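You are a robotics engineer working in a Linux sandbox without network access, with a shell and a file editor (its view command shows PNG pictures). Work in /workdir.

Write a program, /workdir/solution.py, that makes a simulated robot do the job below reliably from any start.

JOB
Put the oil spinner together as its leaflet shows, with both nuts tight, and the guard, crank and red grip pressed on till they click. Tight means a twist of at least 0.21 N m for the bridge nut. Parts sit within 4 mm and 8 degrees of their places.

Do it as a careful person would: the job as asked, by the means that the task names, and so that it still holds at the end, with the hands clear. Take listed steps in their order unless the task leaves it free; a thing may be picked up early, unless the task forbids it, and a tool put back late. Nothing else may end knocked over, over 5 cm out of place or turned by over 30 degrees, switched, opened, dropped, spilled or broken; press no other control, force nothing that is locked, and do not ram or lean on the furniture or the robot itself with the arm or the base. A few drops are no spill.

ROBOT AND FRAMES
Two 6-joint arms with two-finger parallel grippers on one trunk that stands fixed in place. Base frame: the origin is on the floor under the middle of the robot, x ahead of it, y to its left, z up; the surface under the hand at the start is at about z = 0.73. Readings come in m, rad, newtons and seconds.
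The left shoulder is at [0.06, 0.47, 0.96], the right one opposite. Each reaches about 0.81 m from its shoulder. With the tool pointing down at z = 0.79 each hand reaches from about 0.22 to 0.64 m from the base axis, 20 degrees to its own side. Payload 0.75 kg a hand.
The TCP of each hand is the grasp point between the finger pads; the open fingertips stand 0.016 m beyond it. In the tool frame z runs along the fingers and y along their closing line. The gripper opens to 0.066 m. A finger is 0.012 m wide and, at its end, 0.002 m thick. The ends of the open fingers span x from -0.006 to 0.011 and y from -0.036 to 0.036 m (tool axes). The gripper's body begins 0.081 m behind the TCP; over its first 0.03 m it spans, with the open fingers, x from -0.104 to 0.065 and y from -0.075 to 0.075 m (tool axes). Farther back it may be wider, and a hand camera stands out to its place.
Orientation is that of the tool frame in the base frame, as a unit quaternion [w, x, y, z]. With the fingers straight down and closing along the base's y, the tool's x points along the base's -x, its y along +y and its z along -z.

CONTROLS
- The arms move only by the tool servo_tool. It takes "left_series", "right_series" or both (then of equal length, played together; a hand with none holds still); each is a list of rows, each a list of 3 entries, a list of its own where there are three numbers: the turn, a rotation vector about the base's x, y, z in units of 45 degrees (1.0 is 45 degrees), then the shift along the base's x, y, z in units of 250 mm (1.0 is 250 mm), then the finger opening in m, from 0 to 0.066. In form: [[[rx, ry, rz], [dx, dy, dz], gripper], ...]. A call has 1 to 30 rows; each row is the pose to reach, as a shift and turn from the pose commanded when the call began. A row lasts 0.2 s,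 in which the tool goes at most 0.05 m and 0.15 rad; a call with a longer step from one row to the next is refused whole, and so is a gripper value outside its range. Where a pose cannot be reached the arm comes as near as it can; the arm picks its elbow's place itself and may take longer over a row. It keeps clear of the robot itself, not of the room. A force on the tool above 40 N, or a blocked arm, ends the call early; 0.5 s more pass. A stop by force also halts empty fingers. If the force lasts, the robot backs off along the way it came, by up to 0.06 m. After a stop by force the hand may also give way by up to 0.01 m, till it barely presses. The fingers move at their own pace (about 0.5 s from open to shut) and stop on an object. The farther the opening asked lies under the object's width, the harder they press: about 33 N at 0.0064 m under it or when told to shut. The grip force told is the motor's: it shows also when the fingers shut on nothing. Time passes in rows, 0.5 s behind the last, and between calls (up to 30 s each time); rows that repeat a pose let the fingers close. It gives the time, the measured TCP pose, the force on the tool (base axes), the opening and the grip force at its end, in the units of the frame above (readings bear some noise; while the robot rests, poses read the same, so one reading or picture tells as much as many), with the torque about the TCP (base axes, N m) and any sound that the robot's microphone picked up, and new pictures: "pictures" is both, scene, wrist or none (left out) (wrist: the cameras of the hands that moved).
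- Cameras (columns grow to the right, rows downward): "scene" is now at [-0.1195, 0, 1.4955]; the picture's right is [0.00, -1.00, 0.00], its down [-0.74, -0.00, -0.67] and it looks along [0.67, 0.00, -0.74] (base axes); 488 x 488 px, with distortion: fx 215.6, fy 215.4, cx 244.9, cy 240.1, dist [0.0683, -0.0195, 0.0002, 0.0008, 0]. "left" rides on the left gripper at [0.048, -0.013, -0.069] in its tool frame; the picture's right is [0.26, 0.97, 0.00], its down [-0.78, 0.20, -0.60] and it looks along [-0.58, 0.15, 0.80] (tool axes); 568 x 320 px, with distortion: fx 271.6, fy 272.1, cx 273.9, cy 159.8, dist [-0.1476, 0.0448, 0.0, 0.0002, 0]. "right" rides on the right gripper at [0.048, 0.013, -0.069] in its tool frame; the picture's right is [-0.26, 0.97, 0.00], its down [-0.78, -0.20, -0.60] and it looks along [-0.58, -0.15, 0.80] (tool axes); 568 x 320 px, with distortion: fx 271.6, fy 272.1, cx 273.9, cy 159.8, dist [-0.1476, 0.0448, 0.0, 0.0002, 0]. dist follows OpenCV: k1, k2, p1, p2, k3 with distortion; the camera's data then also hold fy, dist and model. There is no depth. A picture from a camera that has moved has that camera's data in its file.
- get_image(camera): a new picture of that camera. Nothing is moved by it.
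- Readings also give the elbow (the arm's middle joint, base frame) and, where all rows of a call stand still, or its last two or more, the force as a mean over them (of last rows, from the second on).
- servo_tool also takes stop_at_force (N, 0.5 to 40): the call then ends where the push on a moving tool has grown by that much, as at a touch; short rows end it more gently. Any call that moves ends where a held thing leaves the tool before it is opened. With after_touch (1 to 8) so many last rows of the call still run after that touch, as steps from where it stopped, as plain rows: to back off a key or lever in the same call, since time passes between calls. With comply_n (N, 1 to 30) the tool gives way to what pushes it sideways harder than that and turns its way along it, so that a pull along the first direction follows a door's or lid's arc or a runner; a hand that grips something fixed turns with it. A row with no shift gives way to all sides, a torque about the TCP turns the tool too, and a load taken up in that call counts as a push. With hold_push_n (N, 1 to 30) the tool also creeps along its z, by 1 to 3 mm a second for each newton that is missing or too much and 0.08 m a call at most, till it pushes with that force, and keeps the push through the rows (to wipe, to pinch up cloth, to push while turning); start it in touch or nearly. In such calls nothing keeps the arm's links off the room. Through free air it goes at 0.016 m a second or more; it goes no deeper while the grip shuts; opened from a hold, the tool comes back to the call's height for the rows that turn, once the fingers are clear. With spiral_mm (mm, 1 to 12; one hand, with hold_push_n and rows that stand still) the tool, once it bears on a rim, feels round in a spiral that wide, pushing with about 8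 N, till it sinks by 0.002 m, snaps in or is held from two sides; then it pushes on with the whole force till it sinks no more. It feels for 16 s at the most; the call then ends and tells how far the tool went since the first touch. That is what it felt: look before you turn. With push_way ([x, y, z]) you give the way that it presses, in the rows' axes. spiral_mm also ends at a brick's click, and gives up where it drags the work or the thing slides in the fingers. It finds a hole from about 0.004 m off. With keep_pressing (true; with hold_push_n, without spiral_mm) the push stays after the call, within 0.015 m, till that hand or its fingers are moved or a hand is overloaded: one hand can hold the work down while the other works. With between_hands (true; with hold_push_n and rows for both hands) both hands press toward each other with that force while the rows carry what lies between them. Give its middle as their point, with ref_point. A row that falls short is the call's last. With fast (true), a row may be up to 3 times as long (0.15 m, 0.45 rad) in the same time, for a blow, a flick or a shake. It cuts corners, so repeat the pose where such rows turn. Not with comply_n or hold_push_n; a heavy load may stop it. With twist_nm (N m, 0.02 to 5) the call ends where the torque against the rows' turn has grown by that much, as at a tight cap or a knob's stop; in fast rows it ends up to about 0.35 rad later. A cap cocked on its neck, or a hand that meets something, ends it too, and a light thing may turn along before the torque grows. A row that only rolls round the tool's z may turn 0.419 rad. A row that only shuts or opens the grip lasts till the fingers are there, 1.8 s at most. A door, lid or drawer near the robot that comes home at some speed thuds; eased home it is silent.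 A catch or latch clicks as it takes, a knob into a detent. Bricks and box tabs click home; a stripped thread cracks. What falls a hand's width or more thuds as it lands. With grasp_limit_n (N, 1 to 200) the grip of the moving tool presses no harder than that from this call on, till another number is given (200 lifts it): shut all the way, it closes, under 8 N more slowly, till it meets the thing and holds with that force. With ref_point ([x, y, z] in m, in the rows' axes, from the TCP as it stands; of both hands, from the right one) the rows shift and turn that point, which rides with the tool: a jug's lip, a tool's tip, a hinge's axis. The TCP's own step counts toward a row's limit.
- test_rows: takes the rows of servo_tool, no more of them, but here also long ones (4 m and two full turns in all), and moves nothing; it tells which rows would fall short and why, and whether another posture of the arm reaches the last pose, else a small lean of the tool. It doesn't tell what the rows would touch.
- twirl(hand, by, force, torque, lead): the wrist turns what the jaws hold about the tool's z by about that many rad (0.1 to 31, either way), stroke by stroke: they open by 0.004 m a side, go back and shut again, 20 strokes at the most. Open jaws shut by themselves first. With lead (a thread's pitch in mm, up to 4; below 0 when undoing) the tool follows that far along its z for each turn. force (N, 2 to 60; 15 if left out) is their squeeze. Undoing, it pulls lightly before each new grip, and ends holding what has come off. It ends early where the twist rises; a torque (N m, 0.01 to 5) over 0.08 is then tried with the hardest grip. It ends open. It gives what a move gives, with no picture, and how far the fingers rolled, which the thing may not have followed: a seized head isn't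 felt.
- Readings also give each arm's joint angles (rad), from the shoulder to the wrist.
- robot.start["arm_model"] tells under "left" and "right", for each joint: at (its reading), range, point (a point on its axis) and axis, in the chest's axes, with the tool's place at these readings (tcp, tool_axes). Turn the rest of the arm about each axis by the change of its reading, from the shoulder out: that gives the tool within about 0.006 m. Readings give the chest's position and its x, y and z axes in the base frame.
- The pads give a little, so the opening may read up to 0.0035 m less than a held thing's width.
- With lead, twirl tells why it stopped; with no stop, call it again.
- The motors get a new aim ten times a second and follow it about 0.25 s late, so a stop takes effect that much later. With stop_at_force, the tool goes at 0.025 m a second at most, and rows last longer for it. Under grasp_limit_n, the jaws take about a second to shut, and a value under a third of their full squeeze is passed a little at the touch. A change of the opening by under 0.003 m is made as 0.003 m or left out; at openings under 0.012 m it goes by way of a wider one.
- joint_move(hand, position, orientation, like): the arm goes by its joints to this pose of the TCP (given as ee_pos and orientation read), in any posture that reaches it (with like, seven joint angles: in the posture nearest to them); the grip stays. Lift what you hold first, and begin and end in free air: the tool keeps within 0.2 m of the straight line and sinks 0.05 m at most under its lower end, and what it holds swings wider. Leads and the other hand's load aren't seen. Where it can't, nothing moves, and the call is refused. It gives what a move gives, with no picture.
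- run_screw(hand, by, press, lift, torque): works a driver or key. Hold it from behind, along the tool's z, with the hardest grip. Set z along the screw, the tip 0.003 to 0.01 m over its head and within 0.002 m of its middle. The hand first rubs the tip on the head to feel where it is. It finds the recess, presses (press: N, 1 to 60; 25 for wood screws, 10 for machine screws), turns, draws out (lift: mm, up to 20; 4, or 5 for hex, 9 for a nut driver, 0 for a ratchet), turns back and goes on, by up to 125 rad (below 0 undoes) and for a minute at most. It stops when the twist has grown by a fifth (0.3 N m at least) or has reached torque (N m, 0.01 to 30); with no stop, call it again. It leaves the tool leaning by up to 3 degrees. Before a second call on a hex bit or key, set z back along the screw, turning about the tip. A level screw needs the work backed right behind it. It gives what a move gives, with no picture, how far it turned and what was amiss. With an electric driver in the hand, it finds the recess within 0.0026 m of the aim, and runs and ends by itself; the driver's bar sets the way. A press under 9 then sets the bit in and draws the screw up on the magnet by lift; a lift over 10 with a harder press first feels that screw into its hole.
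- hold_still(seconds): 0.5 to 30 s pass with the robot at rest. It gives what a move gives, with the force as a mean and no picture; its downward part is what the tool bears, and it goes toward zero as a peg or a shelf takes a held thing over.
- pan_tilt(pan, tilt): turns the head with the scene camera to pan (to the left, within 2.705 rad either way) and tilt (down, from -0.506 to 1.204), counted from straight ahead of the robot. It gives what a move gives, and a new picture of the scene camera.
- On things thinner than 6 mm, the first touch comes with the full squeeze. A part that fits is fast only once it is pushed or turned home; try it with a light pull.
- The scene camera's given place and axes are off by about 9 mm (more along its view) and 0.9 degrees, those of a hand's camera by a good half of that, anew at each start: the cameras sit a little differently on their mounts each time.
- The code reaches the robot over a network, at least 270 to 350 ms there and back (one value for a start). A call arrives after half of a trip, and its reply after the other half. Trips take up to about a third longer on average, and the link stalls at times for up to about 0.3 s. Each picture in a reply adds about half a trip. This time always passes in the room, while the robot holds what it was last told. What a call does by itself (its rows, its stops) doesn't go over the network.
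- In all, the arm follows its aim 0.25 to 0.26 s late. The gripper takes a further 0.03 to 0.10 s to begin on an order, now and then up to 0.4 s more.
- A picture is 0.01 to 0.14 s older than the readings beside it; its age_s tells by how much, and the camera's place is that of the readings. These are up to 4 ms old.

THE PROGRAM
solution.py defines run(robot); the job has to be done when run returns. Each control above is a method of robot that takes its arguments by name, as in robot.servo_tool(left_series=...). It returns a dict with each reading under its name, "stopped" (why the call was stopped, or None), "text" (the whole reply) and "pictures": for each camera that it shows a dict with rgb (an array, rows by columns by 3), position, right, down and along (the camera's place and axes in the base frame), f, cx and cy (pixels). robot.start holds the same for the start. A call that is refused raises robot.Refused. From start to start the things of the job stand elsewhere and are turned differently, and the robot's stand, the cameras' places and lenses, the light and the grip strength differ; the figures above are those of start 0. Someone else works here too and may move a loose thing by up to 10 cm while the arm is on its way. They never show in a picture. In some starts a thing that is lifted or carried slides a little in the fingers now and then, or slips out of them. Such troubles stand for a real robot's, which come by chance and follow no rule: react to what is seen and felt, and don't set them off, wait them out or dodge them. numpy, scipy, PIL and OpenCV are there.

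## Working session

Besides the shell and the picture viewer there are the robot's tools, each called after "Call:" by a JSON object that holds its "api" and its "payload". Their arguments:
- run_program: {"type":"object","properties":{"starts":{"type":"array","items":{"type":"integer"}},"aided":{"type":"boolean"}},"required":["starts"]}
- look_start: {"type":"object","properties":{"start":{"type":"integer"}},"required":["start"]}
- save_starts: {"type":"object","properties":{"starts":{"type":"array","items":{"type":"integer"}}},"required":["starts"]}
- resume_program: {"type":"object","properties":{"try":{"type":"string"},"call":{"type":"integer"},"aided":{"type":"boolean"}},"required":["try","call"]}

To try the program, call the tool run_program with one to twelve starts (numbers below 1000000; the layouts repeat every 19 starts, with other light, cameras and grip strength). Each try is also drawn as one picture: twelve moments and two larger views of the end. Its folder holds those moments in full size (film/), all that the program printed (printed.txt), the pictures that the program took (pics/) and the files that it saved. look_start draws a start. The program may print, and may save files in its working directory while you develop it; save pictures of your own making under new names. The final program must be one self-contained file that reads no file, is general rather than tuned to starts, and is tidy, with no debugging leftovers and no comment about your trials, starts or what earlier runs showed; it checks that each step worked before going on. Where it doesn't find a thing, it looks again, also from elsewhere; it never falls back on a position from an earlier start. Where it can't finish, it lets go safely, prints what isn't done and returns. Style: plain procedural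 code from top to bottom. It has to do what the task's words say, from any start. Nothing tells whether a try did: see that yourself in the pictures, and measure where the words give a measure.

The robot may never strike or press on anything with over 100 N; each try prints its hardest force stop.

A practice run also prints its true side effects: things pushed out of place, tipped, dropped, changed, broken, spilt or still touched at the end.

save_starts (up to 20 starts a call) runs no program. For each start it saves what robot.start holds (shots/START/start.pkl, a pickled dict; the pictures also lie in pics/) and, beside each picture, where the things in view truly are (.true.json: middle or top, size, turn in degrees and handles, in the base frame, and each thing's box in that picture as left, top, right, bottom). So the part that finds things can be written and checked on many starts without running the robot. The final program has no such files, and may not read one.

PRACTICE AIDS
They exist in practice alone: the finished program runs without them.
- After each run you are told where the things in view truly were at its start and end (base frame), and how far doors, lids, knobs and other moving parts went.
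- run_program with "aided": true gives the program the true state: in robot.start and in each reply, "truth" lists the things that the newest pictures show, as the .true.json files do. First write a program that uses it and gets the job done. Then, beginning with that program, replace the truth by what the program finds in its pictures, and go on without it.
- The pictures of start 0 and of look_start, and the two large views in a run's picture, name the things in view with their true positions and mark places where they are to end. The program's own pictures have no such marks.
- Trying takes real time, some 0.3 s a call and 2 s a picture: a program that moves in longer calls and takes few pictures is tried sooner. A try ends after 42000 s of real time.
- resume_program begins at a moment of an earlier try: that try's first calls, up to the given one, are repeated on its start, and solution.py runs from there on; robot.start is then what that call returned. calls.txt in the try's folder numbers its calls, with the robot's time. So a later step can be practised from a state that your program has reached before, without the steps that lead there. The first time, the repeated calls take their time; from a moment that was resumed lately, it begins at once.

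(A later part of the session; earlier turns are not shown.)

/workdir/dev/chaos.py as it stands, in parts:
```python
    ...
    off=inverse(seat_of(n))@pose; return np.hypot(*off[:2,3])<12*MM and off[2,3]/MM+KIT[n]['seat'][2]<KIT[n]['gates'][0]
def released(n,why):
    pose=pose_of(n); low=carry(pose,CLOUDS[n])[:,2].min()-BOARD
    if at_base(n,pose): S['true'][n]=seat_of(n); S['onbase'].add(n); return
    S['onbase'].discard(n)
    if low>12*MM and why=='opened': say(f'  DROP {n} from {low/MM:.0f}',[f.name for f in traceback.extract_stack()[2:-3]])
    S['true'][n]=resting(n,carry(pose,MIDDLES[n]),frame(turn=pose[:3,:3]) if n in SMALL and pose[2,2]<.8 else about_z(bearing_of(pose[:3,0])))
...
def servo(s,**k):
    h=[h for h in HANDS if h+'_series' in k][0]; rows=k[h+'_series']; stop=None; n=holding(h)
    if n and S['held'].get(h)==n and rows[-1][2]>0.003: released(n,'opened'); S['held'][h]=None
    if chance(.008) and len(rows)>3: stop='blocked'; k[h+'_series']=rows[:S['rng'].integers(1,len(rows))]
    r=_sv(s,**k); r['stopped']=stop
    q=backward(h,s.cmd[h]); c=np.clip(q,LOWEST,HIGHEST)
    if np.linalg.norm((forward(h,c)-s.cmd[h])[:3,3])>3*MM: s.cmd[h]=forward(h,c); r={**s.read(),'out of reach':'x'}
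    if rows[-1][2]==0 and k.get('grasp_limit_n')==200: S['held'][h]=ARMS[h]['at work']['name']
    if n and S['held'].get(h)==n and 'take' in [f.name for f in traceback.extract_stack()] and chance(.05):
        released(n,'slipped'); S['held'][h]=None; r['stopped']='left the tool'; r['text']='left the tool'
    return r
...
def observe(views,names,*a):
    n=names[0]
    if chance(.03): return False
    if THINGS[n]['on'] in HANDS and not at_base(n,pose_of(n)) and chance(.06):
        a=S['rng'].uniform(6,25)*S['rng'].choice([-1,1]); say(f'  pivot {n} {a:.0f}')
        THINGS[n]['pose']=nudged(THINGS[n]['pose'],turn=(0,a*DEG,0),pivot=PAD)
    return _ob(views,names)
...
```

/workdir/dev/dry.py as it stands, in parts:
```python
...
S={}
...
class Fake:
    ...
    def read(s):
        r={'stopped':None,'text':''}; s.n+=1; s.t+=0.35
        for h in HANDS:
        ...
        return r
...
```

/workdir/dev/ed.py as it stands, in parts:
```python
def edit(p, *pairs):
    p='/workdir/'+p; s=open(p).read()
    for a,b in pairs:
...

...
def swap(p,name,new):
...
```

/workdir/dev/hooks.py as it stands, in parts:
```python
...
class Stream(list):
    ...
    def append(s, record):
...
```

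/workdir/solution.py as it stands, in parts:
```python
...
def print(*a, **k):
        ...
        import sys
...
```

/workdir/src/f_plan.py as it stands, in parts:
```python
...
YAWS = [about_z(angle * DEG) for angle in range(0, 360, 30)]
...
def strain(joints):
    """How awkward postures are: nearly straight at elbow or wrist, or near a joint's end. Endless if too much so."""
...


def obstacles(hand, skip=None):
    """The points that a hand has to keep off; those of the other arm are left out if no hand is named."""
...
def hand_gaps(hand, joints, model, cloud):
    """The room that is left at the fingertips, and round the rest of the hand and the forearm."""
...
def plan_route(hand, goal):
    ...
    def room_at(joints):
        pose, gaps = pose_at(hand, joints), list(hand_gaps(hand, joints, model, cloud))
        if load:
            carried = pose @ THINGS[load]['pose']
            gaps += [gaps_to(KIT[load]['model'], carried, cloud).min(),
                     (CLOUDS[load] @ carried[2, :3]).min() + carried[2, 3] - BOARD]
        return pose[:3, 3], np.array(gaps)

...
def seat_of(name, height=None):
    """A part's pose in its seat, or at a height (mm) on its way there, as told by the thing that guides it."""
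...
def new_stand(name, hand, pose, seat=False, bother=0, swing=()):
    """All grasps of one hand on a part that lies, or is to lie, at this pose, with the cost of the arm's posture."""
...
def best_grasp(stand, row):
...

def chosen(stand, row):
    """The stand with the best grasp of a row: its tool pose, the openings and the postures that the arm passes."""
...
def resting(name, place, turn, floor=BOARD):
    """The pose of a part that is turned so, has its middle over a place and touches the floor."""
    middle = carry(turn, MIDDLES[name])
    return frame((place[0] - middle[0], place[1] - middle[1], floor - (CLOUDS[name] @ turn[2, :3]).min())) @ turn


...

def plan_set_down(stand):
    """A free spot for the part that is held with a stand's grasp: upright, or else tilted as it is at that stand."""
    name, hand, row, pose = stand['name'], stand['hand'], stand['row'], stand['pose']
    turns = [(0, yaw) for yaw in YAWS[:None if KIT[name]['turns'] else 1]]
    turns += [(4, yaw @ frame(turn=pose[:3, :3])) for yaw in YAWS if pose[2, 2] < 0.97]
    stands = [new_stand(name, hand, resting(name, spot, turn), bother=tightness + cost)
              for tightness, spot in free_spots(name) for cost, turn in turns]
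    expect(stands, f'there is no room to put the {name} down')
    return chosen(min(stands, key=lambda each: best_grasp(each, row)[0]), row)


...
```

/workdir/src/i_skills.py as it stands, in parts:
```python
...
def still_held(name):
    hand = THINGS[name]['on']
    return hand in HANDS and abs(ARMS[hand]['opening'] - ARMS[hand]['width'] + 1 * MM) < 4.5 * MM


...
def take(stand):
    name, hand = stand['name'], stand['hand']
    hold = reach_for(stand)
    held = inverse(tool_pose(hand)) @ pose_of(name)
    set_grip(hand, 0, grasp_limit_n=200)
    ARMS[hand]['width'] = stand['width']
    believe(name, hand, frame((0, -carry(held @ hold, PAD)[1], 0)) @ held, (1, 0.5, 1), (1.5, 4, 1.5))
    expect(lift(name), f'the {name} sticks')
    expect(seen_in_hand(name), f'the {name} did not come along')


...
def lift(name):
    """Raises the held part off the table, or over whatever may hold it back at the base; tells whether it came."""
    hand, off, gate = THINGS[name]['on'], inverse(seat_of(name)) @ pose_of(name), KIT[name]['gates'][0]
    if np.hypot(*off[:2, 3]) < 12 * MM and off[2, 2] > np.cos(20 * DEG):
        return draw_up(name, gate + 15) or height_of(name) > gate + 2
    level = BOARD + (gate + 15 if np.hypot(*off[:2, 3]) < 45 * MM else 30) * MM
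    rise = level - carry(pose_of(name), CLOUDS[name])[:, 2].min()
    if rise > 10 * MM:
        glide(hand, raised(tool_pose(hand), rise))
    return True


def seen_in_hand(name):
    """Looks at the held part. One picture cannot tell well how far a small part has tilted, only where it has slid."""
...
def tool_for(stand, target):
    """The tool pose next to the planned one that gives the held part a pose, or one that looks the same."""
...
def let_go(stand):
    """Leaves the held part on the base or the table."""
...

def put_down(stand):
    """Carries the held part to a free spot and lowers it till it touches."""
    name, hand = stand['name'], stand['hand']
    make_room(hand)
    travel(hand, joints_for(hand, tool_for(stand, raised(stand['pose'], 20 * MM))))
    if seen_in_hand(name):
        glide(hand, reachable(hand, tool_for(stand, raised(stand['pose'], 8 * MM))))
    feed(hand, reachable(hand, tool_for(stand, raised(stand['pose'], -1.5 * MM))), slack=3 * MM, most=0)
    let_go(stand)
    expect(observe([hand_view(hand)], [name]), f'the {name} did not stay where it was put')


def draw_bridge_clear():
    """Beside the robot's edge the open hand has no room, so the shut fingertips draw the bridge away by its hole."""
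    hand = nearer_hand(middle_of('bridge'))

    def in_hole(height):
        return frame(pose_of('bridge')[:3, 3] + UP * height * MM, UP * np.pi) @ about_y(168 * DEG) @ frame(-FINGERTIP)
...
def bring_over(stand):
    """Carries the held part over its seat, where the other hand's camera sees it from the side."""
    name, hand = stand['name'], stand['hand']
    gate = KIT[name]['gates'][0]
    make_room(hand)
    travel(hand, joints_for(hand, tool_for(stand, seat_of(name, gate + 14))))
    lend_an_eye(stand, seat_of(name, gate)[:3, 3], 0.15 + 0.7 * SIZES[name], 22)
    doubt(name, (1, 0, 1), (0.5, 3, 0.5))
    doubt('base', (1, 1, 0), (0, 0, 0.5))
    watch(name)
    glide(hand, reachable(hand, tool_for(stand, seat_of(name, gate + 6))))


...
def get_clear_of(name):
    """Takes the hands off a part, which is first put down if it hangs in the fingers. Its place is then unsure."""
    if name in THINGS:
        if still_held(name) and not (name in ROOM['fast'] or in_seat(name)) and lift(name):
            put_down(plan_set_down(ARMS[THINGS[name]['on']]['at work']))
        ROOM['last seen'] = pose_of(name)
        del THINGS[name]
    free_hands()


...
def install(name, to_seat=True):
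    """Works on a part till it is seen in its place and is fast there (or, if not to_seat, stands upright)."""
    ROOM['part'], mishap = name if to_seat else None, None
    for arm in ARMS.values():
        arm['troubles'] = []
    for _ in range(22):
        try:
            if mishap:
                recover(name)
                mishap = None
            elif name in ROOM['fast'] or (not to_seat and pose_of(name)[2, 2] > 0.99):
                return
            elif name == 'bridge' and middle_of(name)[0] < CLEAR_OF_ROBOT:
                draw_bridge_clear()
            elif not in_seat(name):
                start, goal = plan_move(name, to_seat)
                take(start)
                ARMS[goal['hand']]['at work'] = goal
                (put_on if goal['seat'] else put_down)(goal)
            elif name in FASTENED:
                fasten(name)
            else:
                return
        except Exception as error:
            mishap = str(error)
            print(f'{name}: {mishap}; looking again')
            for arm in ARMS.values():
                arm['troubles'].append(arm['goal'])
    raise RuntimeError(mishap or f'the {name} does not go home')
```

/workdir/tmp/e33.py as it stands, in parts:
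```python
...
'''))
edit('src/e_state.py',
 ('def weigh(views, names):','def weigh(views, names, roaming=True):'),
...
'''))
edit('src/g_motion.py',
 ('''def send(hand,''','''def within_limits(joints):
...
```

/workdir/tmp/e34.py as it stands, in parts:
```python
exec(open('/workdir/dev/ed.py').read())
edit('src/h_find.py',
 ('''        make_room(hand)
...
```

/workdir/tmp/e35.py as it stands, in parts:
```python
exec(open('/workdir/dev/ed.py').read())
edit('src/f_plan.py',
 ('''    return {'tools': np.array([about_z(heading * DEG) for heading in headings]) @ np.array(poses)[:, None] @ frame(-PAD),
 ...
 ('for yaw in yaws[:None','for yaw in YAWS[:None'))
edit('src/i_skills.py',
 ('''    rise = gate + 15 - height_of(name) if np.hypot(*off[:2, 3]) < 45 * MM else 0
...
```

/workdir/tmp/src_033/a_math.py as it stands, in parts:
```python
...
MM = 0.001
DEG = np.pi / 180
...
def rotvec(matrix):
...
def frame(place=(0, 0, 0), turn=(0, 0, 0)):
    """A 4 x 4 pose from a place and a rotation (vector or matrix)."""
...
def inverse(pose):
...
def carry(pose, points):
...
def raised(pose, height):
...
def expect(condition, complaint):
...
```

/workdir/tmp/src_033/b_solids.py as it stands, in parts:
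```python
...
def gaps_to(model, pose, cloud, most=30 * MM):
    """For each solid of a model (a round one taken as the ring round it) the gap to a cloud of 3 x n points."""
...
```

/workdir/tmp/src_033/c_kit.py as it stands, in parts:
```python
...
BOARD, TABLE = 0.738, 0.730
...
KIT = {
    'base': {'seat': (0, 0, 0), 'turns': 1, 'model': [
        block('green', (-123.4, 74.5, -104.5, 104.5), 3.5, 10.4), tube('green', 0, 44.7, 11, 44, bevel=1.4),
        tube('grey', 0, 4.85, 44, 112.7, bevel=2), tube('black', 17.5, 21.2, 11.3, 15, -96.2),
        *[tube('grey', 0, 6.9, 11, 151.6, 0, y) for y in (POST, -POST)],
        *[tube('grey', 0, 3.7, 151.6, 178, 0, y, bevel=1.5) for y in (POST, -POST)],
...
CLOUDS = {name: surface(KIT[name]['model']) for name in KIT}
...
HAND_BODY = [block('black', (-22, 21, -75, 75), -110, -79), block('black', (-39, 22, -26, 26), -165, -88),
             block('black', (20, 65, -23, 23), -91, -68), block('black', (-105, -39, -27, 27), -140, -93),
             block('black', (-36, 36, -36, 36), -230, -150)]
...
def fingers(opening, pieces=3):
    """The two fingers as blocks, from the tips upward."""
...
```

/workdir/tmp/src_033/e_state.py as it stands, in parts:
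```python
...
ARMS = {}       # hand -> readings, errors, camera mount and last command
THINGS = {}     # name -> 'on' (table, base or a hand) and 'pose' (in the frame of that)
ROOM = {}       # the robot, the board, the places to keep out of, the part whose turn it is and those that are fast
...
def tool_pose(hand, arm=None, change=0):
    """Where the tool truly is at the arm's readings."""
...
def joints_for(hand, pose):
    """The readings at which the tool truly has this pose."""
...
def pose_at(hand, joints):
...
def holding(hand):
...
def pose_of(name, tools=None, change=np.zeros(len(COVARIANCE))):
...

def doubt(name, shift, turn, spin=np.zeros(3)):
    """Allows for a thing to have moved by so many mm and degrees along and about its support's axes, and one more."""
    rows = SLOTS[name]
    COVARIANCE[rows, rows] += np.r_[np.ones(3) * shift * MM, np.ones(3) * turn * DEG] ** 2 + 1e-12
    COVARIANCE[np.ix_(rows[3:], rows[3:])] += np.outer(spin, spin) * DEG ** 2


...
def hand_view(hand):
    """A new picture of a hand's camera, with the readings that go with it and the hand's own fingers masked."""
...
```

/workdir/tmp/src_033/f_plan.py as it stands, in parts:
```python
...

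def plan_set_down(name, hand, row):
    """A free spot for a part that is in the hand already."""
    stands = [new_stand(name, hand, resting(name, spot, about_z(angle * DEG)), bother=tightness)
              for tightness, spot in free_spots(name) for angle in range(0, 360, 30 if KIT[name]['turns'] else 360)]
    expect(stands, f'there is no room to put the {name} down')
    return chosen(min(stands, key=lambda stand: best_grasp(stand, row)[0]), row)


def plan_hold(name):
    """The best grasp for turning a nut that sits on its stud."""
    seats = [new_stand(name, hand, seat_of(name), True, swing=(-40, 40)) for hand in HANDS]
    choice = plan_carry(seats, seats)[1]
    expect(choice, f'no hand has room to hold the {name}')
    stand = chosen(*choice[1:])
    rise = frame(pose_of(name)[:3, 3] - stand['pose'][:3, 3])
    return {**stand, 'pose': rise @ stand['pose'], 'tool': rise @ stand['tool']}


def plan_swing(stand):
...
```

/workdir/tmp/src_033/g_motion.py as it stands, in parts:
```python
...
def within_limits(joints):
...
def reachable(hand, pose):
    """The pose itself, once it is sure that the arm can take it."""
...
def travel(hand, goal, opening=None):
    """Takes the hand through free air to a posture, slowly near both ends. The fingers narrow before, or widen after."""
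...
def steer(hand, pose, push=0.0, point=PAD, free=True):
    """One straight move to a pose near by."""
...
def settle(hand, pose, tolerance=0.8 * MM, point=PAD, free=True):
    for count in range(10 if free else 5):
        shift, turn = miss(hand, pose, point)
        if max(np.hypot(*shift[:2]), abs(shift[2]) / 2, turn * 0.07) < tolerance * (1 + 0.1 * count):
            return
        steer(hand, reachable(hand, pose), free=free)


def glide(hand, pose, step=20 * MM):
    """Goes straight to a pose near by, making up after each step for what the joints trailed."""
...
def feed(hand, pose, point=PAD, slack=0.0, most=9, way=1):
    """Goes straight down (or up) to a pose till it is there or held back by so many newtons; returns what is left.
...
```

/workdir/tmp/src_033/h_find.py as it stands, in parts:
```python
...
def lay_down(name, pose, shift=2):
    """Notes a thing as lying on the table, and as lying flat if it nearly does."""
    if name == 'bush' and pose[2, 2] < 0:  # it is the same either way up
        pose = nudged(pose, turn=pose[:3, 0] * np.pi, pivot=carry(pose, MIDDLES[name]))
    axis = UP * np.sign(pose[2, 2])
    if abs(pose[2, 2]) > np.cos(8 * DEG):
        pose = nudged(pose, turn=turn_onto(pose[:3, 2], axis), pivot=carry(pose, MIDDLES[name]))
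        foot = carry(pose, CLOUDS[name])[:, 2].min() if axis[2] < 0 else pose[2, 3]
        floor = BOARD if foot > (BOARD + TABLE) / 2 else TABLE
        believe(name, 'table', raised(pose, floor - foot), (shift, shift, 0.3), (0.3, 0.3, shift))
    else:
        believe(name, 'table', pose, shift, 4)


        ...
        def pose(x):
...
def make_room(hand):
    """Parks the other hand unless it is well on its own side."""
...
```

```bash
cd /workdir && cat > tmp/e36.py <<'P'
exec(open('/workdir/dev/ed.py').read())
swap('src/f_plan.py','plan_set_down','''def plan_set_down(name, hand, row):
    """A spot for a part that is in the hand already: upright, or tilted as it was taken, or just where it was taken."""
    home = ROOM['taken from']
    turns = [(0, yaw) for yaw in YAWS[:None if KIT[name]['turns'] else 1]]
    turns += [(4, yaw @ frame(turn=home[:3, :3])) for yaw in YAWS if home[2, 2] < 0.7]
    stands = [new_stand(name, hand, resting(name, spot, turn), bother=tightness + cost)
              for tightness, spot in free_spots(name) for cost, turn in turns]
    stands.append(new_stand(name, hand, home, bother=2 if home[2, 2] > 0.99 else 8))
    return chosen(min(stands, key=lambda stand: best_grasp(stand, row)[0]), row)


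def feasible(stand, tool):
    """Whether the hand has the reach and the room for this tool pose in place of the stand's own."""
    hand, joints = stand['hand'], joints_for(stand['hand'], tool)
    gaps = hand_gaps(hand, joints, fingers(stand['opening']) + HAND_BODY, obstacles(None, stand['name']))
    alike = np.linalg.norm(rotvec(tool @ inverse(stand['tool']))) < 7 * DEG
    return strain(joints) < np.inf and (alike or min(gaps) > 0)
''')
edit('src/i_skills.py',
 ('''    held = inverse(tool_pose(hand)) @ pose_of(name)
    set_grip''','''    held = inverse(tool_pose(hand)) @ pose_of(name)
    if THINGS[name]['on'] == 'table':
        ROOM['taken from'] = pose_of(name)
    set_grip'''),
 ('''    glide(hand, reachable(hand, tool_for(stand, seat_of(name, gate + 6))))
''','''    expect(feasible(stand, tool_for(stand, seat_of(name))), f'the {name} has turned too far in the fingers')
    glide(hand, tool_for(stand, seat_of(name, gate + 6)))
'''),
 ('''            put_down(plan_set_down(ARMS[THINGS[name]['on']]['at work']))
''','''            hand = THINGS[name]['on']
            put_down(plan_set_down(name, hand, ARMS[hand]['at work']['row']))
'''))
swap('src/i_skills.py','put_down','''def put_down(stand):
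    """Carries the held part to a free spot and lowers it till it touches."""
    name, hand = stand['name'], stand['hand']

    def over_spot(height):
        tool = tool_for(stand, stand['pose'])
        tool = tool if feasible(stand, tool) else stand['tool']
        return raised(tool, underside(name, stand['pose']) + height * MM - underside(name, tool @ THINGS[name]['pose']))

    make_room(hand)
    travel(hand, joints_for(hand, over_spot(20)))
    if seen_in_hand(name):
        glide(hand, over_spot(8))
    feed(hand, over_spot(-1.5), slack=3 * MM, most=0)
    let_go(stand)
    expect(observe([hand_view(hand)], [name]), f'the {name} did not stay where it was put')
''')
edit('src/i_skills.py',("level - carry(pose_of(name), CLOUDS[name])[:, 2].min()","level - underside(name, pose_of(name))"))
edit('src/e_state.py',('''def doubt(''','''def underside(name, pose):
    """The level of a part's lowest point in a pose."""
    return (CLOUDS[name] @ pose[2, :3]).min() + pose[2, 3]


def doubt('''))
edit('src/f_plan.py',
 ('''            gaps += [gaps_to(KIT[load]['model'], carried, cloud).min(),
                     (CLOUDS[load] @ carried[2, :3]).min() + carried[2, 3] - BOARD]
''','''            gaps += [gaps_to(KIT[load]['model'], carried, cloud).min(), underside(load, carried) - BOARD]
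'''),
 ("floor - (CLOUDS[name] @ turn[2, :3]).min())) @ turn","floor - underside(name, turn))) @ turn"))
edit('src/h_find.py',("carry(pose, CLOUDS[name])[:, 2].min() if axis","underside(name, pose) if axis"))
swap('src/g_motion.py','reachable','''def reaches(hand, pose):
    lack = (pose_at(hand, within_limits(joints_for(hand, pose))) - pose) * (0.1, 0.1, 0.1, 1)
    return np.abs(lack).max() < 4 * MM
''')
edit('src/g_motion.py',('''        steer(hand, reachable(hand, pose), free=free)
''','''        expect(reaches(hand, pose), f'the {hand} arm does not reach so far')
        steer(hand, pose, free=free)
'''))
edit('dev/chaos.py',
 ("def released(n,why):\n    pose=pose_of(n);","def released(n,why,h):\n    pose=tool_pose(h)@S['inhand'];"),
 ("stop=None; n=holding(h)\n","stop=None; n=S['held'].get(h)\n    if holding(h): S['inhand']=THINGS[holding(h)]['pose']\n"),
 ("released(n,'opened')","released(n,'opened',h)"),("released(n,'slipped')","released(n,'slipped',h)"),
 ("S['held'][h]=ARMS[h]['at work']['name']","S['held'][h]=ARMS[h]['at work']['name']; S['inhand']=inverse(tool_pose(h))@pose_of(S['held'][h])"))
P
python tmp/e36.py; export OMP_NUM_THREADS=1; (timeout 570 python dev/chaos.py 195 219 190 191 192 193 > tmp/o1.txt 2>&1 & timeout 570 python dev/chaos.py 224 226 209 210 211 212 > tmp/o2.txt 2>&1; wait); cat tmp/o1.txt tmp/o2.txt | cut -c1-330
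```

```text
195 5 ok 15 mishaps; most grip 7 [] 89s
219 10 ok 11 mishaps; most grip 6 [] 72s
190 0 ok 11 mishaps; most bridge 3 [] 60s
191 1 ok 2 mishaps; most right nut 1 [] 39s
192 2 ok 18 mishaps; most bush 6 [] 85s
193 3 ok 8 mishaps; most left nut 4 [] 47s
224 15 ok 13 mishaps; most right nut 4 [] 95s
226 17 ok 6 mishaps; most right nut 3 [] 43s
209 0 ok 8 mishaps; most bridge 3 [] 47s
210 1 ok 17 mishaps; most grip 9 [] 64s
211 2 ok 15 mishaps; most crank 4 [] 91s
212 3 ok 12 mishaps; most crank 5 [] 56s
```

```bash
cd /workdir && export OMP_NUM_THREADS=1; rm tmp/chaos_*.txt; (timeout 3400 python dev/chaos.py $(seq 228 265) > tmp/o1.txt 2>&1 & timeout 3400 python dev/chaos.py $(seq 266 303) > tmp/o2.txt 2>&1; wait); cat tmp/o1.txt tmp/o2.txt | cut -c1-330
```

```text
Still running in the background as job /tmp/bash_jobs.1000/526bf3e4224c (pid 3682).
```

```bash
cd /workdir && sleep 560; cat tmp/o1.txt tmp/o2.txt | wc -l; cat tmp/o1.txt tmp/o2.txt | grep -v " ok .*\[\]" | cut -c1-330
```

```text
53
```

```bash
cd /workdir && sleep 150; cat tmp/o1.txt tmp/o2.txt | wc -l; cat tmp/o1.txt tmp/o2.txt | grep -v " ok .*\[\]" | cut -c1-330; cat tmp/chaos_*.txt | grep -a PRINT | sed -E 's/PRINT [a-z ]+: //; s/(left|right) nut|cup|pan|bush|basket|guard|lid|bridge|bearing|crank|grip/X/g; s/left |right //g; s/; looking.*//' | sort | uniq -c | sort -rn;  cat tmp/chaos_*.txt | grep -a "out of reach\|no free way\|nowhere\|has room\|reach so far" | sed -E 's/left |right //g; s/; looking again//' | sort | uniq -c | sort -rn | cut -c1-220 | head -20
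```

```text
73
    327   the arm stopped short: blocked
    154   the X is not where it was
    139   the arm stopped short: the tool
    139   the X is not to be seen at the base
     73   PRINT the spinner is put together 
     60   the X has turned too far in the fingers
     46   the X did not come along
     18   the arm does not reach so far
     16   the X has its stud
     16   the X did not stay where it was put
      4   the X is not to be seen
      2   the hand has no free way
      2   the arm stopped short: out of reach
      3   PRINT nut: the arm does not reach so far ['put_on', 'slide_on', 'pass_gate', 'settle', 'expect']
      3   PRINT cup: the arm does not reach so far ['put_on', 'slide_on', 'pass_gate', 'settle', 'expect']
      2   PRINT pan: the arm does not reach so far ['put_on', 'slide_on', 'pass_gate', 'settle', 'expect']
      2   PRINT grip: the arm does not reach so far ['put_on', 'slide_on', 'pass_gate', 'settle', 'expect']
      2   PRINT crank: the arm does not reach so far ['put_on', 'slide_on', 'pass_gate', 'settle', 'expect']
      2   PRINT basket: the arm does not reach so far ['put_on', 'slide_on', 'pass_gate', 'settle', 'expect']
      1   PRINT nut: the hand has no free way ['recover', 'get_clear_of', 'put_down', 'travel', 'expect']
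      1   PRINT lid: the arm does not reach so far ['put_on', 'slide_on', 'pass_gate', 'settle', 'expect']
      1   PRINT guard: the hand has no free way ['put_on', 'bring_over', 'travel', 'expect']
      1   PRINT guard: the arm does not reach so far ['put_on', 'slide_on', 'pass_gate', 'settle', 'expect']
      1   PRINT bush: the arm does not reach so far ['put_on', 'slide_on', 'pass_gate', 'settle', 'expect']
      1   PRINT bridge: the arm does not reach so far ['put_on', 'slide_on', 'pass_gate', 'settle', 'expect']
      1   PRINT bearing: the arm stopped short: out of reach ['put_on', 'slide_on', 'pass_gate', 'settle', 'steer', 'follow', 'send', 'expect']
      1   PRINT basket: the arm stopped short: out of reach ['put_on', 'slide_on', 'pass_gate', 'settle', 'steer', 'follow', 'send', 'expect']
```

```bash
cd /workdir && cat src/*.py > solution.py && python -m py_compile solution.py && rm -rf __pycache__ && wc solution.py && awk 'length>120{print FILENAME":"FNR": "length}' src/*.py; python - <<'P'
import ast,re
s=open('/workdir/solution.py').read(); t=ast.parse(s)
names=[n.name for n in t.body if isinstance(n,ast.FunctionDef)]+[x.id for n in t.body if isinstance(n,ast.Assign) for g in n.targets for x in ast.walk(g) if isinstance(x,ast.Name)]
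print('unused',[n for n in names if len(re.findall(r'\b'+n+r'\b',s))<2],'dups',{n for n in names if names.count(n)>1})
P
python -m pyflakes solution.py 2>&1 | head; grep -n "open(\|pickle\|truth\|sleep\|class " solution.py; cat tmp/o1.txt tmp/o2.txt | grep -c " ok .*\[\]"; cat tmp/o1.txt tmp/o2.txt | wc -l
```

```text
  2096  13980 104733 solution.py
src/c_kit.py:54: 126
src/d_vision.py:44: 122
src/e_state.py:39: 124
src/e_state.py:190: 122
src/f_plan.py:365: 124
src/g_motion.py:58: 121
src/h_find.py:6: 121
src/h_find.py:151: 124
unused ['run'] dups set()
python3.13: No module named pyflakes
73
73
```

```bash
cd /workdir && for s in 115 122 124 126 132 114; do echo "== $s"; grep -a -B4 "EASE" runs/033_start$s/trace.txt | grep -a TWIST | cut -c1-120 | awk '{print $1,$3,$4,$5}' | tr '\n' ';'; echo; done; grep -n "#" solution.py | grep -v "# -----" | cut -c1-170
```

```text
== 115
[753] 0.14 k9/16 h164.1;[754] 0.21 k10/16 h164.1;[755] 0.05 k11/16 h164.1;[756] 0.37 k12/16 h164.1;[908] 0.20 k16/25 h163.6;[911] 0.36 k9/25 h163.6;
== 122
[1028] 0.12 k4/14 h164.4;[1029] 0.16 k5/14 h164.4;[1030] 0.36 k6/14 h164.4;[1241] 0.21 k10/15 h163.7;[1242] 0.17 k11/15 h163.7;[1245] 0.42 k4/15 h163.7;
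== 124
[798] 0.31 k11/14 h164.2;[801] 0.36 k4/14 h164.2;[1001] 0.20 k11/15 h163.7;[1004] 0.36 k4/15 h163.5;
== 126
[950] 0.37 k10/14 h164.0;[951] 0.25 k11/14 h164.0;[954] 0.47 k4/14 h164.2;[1164] 0.20 k4/14 h163.4;[1165] 0.25 k5/14 h163.4;[1166] 0.45 k6/14 h163.4;
== 132
[819] 0.24 k4/15 h163.9;[820] 0.13 k5/15 h163.9;[821] 0.36 k6/15 h163.9;[1218] 0.05 k6/13 h163.5;[1219] 0.12 k7/13 h163.5;[1220] 0.28 k8/13 h163.5;[1221] 0.40 k9/13 h163.5;
== 114
[803] 0.19 k9/25 h163.3;[804] 0.07 k10/25 h163.3;[805] 0.21 k11/25 h163.3;[806] 0.42 k12/25 h163.3;[927] 0.15 k16/25 h163.9;[930] 0.29 k9/25 h163.9;[931] 0.33 k10/25 h163.9;
257:# In the leaflet's order, all in mm. seat: the part's place on the base, from the foot of the spindle.
258:# gates: heights at which it meets a guide on its way down (the base, unless guides names others).
259:# turns: in how many ways it looks the same when turned about its axis (0: in any). holds: where the pads
260:# can take it (back, aside, up), its width there and how much worse that is than the best hold.
261:# loose: its height before it is fastened. top: the face that the fingers can press, and their opening for that.
320:# The hand in its tool frame. A finger's sections: z, x from and to, y from and to (outward from the pad).
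335:# The board under the base, the leaflet behind it, and the room that is left to the other kits beside the board.
534:                # Each solid may look a little shifted or swollen; the last three columns take that up.
555:# How far an arm's readings may be off: joint offsets, shift of the arm, fixed error of the tool,
556:# error of the tool that changes with the posture, sag of the shoulder.
560:# All errors and places form one estimate with one covariance; SLOTS tells whose rows are which.
564:ARMS = {}       # hand -> readings, errors, camera mount and last command
565:THINGS = {}     # name -> 'on' (table, base or a hand) and 'pose' (in the frame of that)
566:ROOM = {}       # the robot, the board, the places to keep out of, the part whose turn it is and those that are fast
872:    if pose[0, 3] < 0.35:  # the robot guards its own body by its commands, not by where the hand truly is
956:    if 'lying' in KIT[name]:  # on its side it can also be taken from end to end
962:    if name == 'crank':  # fingers that close low down and across its arm would turn it
1184:FRICTION = np.array([2, 12, 6, 2, 2, 2]) * 0.001        # rad by which a turning joint trails its command
1185:STIFFNESS = np.array([150, 250, 235, 72, 70, 25.0])     # N m per rad
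1186:TRUST = np.array([0.25, 0.4, 0.35, 0.15, 0.15, 0.15])    # share of a small miss that is put down to the command
1424:    if name == 'bush' and pose[2, 2] < 0:  # it is the same either way up
1596:SLIDE = ((4, 0, 4), (1, 12, 1))     # mm and degrees by which a part may slide in the fingers
1597:SHOVE = ((12, 12, 0), (0, 0, 8))    # the same for a thing that is pushed on the table
1598:PITCH = 1.25                        # mm that a nut sinks in one turn
1599:TIGHT = 0.21                        # N m
1600:CLEAR_OF_ROBOT = 0.257              # x from which on the hand can close along x
1761:    # The fingertips rise on the way, or they would pin the bridge to the board.
2086:        install('grip', to_seat=False)  # lying on its side, it could roll off the table
```

```bash
cd /workdir && ps aux | grep chaos | grep -v grep | cut -c1-110; tail -n 2 tmp/o1.txt tmp/o2.txt; awk 'length>120{print FILENAME":"FNR": "$0}' src/*.py; sed -n 53,57p src/c_kit.py
```

```text
agent     3689  0.0  0.0   7696  3196 ?        S    01:54   0:00 timeout 3400 python dev/chaos.py 266 267 268 
==> tmp/o1.txt <==
264 17 ok 9 mishaps; most basket 5 [] 47s
265 18 ok 6 mishaps; most guard 2 [] 97s

==> tmp/o2.txt <==
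299 14 ok 10 mishaps; most bridge 2 [] 55s
300 15 ok 16 mishaps; most basket 3 [] 88s
src/c_kit.py:54:                 'holds': [(0, 0, 17, 30, 0), (0, 0, 13, 30, 1), (0, 0, 10.5, 30, 1.5), (3, 0, 17, 30, 2), (-3, 0, 17, 30, 2)],
src/d_vision.py:44:     return {'image': image, 'colours': colour_maps(np.float32(image)), 'maps': {}, 'open': np.ones(image.shape[:2], bool),
src/e_state.py:39:     bend = np.arccos(np.clip((x * x + y * y + z * z - UPPER_ARM ** 2 - FOREARM ** 2) / (2 * UPPER_ARM * FOREARM), -1, 0.99))
src/e_state.py:190:     """Fits the named things and the arms' errors to hand pictures, and tells how well the first fits; changes nothing."""
src/f_plan.py:365:             ways += [(tightness + cost_of(way, rough), way) for way in [(spot, turn, upright) for turn in [yaw] + sideways]]
src/g_motion.py:58:     """Takes the hand through free air to a posture, slowly near both ends. The fingers narrow before, or widen after."""
src/h_find.py:6:     """Scores and poses on the table within a span of a place, best first, in which the pictures seem to show a thing."""
src/h_find.py:151:             close = [look_at(hand, place, distance, slope, heading + aside * DEG) for slope, aside in ((65, -25), (45, 25))]
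                'loose': 185, 'top': (20.8, 18), 'lying': 100,
                'holds': [(0, 0, 17, 30, 0), (0, 0, 13, 30, 1), (0, 0, 10.5, 30, 1.5), (3, 0, 17, 30, 2), (-3, 0, 17, 30, 2)],
                'model': [
        lathe('yellow', [(6.55, 0), (8.6, 0), (9.7, 1.5), (9.7, 12.8), (15, 12.8), (15, 20.8), (6.55, 20.8)])]},
    'crank': {'seat': (0, 0, 178.2), 'gates': (190,), 'guides': ('basket',), 'turns': 1, 'loose': 182, 'top': (19.5, 8),
```

```bash
cd /workdir; tail -5 tmp/o2.txt; ps aux | grep -E "chaos|dry" | grep -v grep; ls tmp/chaos_30*; wc -l src/*.py
```

```text
296 11 ok 22 mishaps; most cup 6 [] 100s
297 12 ok 14 mishaps; most basket 5 [] 60s
298 13 ok 30 mishaps; most bush 6 [] 177s
299 14 ok 10 mishaps; most bridge 2 [] 55s
300 15 ok 16 mishaps; most basket 3 [] 88s
agent     3689  0.0  0.0   7696  3196 ?        S    01:54   0:00 timeout 3400 python dev/chaos.py 266 267 268 269 270 271 272 273 274 275 276 277 278 279 280 281 282 283 284 285 286 287 288 289 290 291 292 293 294 295 296 297 298 299 300 301 302 303
tmp/chaos_300.txt
    89 src/a_math.py
   156 src/b_solids.py
   109 src/c_kit.py
   190 src/d_vision.py
   268 src/e_state.py
   367 src/f_plan.py
   172 src/g_motion.py
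   240 src/h_find.py
   473 src/i_skills.py
    32 src/j_run.py
  2096 total
```

```bash
cd /workdir; cat dev/chaos.py; ls -la tmp/chaos_300.txt tmp/o2.txt; which py-spy
```

```text
# dry run with injected faults
exec(open('/workdir/dev/dry.py').read().split("V='-v'")[0])
V=False
LOG=[]
def say(*a): LOG.append(' '.join(str(x) for x in a))
def chance(p): return S.get('armed') and S['rng'].random()<p
def at_base(n,pose):
    off=inverse(seat_of(n))@pose; return np.hypot(*off[:2,3])<12*MM and off[2,3]/MM+KIT[n]['seat'][2]<KIT[n]['gates'][0]
def released(n,why,h):
    pose=tool_pose(h)@S['inhand']; low=carry(pose,CLOUDS[n])[:,2].min()-BOARD
    if at_base(n,pose): S['true'][n]=seat_of(n); S['onbase'].add(n); return
    S['onbase'].discard(n)
    if low>12*MM and why=='opened': say(f'  DROP {n} from {low/MM:.0f}',[f.name for f in traceback.extract_stack()[2:-3]])
    S['true'][n]=resting(n,carry(pose,MIDDLES[n]),frame(turn=pose[:3,:3]) if n in SMALL and pose[2,2]<.8 else about_z(bearing_of(pose[:3,0])))
_sv=Fake.servo_tool
def servo(s,**k):
    h=[h for h in HANDS if h+'_series' in k][0]; rows=k[h+'_series']; stop=None; n=S['held'].get(h)
    if holding(h): S['inhand']=THINGS[holding(h)]['pose']
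    if n and S['held'].get(h)==n and rows[-1][2]>0.003: released(n,'opened',h); S['held'][h]=None
    if chance(.008) and len(rows)>3: stop='blocked'; k[h+'_series']=rows[:S['rng'].integers(1,len(rows))]
    r=_sv(s,**k); r['stopped']=stop
    q=backward(h,s.cmd[h]); c=np.clip(q,LOWEST,HIGHEST)
    if np.linalg.norm((forward(h,c)-s.cmd[h])[:3,3])>3*MM: s.cmd[h]=forward(h,c); r={**s.read(),'out of reach':'x'}
    if rows[-1][2]==0 and k.get('grasp_limit_n')==200: S['held'][h]=ARMS[h]['at work']['name']; S['inhand']=inverse(tool_pose(h))@pose_of(S['held'][h])
    if n and S['held'].get(h)==n and 'take' in [f.name for f in traceback.extract_stack()] and chance(.05):
        released(n,'slipped',h); S['held'][h]=None; r['stopped']='left the tool'; r['text']='left the tool'
    return r
Fake.servo_tool=servo
_ob=observe
def observe(views,names,*a):
    n=names[0]
    if chance(.03): return False
    if THINGS[n]['on'] in HANDS and not at_base(n,pose_of(n)) and chance(.06):
        a=S['rng'].uniform(6,25)*S['rng'].choice([-1,1]); say(f'  pivot {n} {a:.0f}')
        THINGS[n]['pose']=nudged(THINGS[n]['pose'],turn=(0,a*DEG,0),pivot=PAD)
    return _ob(views,names)
def spot(name,*a): return [] if name in S['onbase'] else [(0.9,S['true'][name])]
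def inspect(name,views):
    if name not in S['onbase']: return False
    believe(name,'base',inverse(pose_of('base'))@seat_of(name),1,1); return not chance(.03)
_in=install
def install(*a,**k): S['armed']=True; _in(*a,**k); S['armed']=False
_ph=press_home
def press_home(name,hands,point): ROOM['fast'].add(name)
for s in [int(a) for a in sys.argv[1:] if a[0]!='-']:
    LOG.clear(); S.update(seed=1,rng=np.random.default_rng(s),s=s%19,true=layout_poses(s),sw=[],armed=False,held={},onbase=set()); t=time.time(); r=Fake()
    for n in KIT:
        if n not in S['true']: S['true'][n]=resting(n,S['true']['base'][:2,3]+(-.1,-.33),np.eye(4))
    run(r); open(f'/workdir/tmp/chaos_{s}.txt','w').write('\n'.join(LOG)+'\n')
    ps=[l for l in LOG if 'PRINT' in l]; worst=max(PARTS,key=lambda n:sum(f'PRINT {n}:' in l for l in ps))
    _print(s,s%19,'ok' if 'put together' in LOG[-1] else 'FAILED',len(ps)-1,'mishaps; most',worst,sum(f'PRINT {worst}:' in l for l in ps),[l[:150] for l in LOG if 'DROP' in l or 'REFUSED' in l or 'giving up' in l],f'{time.time()-t:.0f}s',flush=True)
-rw-r--r-- 1 agent agent 2427 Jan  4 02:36 tmp/chaos_300.txt
-rw-r--r-- 1 agent agent 1479 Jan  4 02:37 tmp/o2.txtwhich: no py-spy in (/usr/local/sbin:/usr/local/bin:/usr/sbin:/usr/bin:/sbin:/bin)
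```

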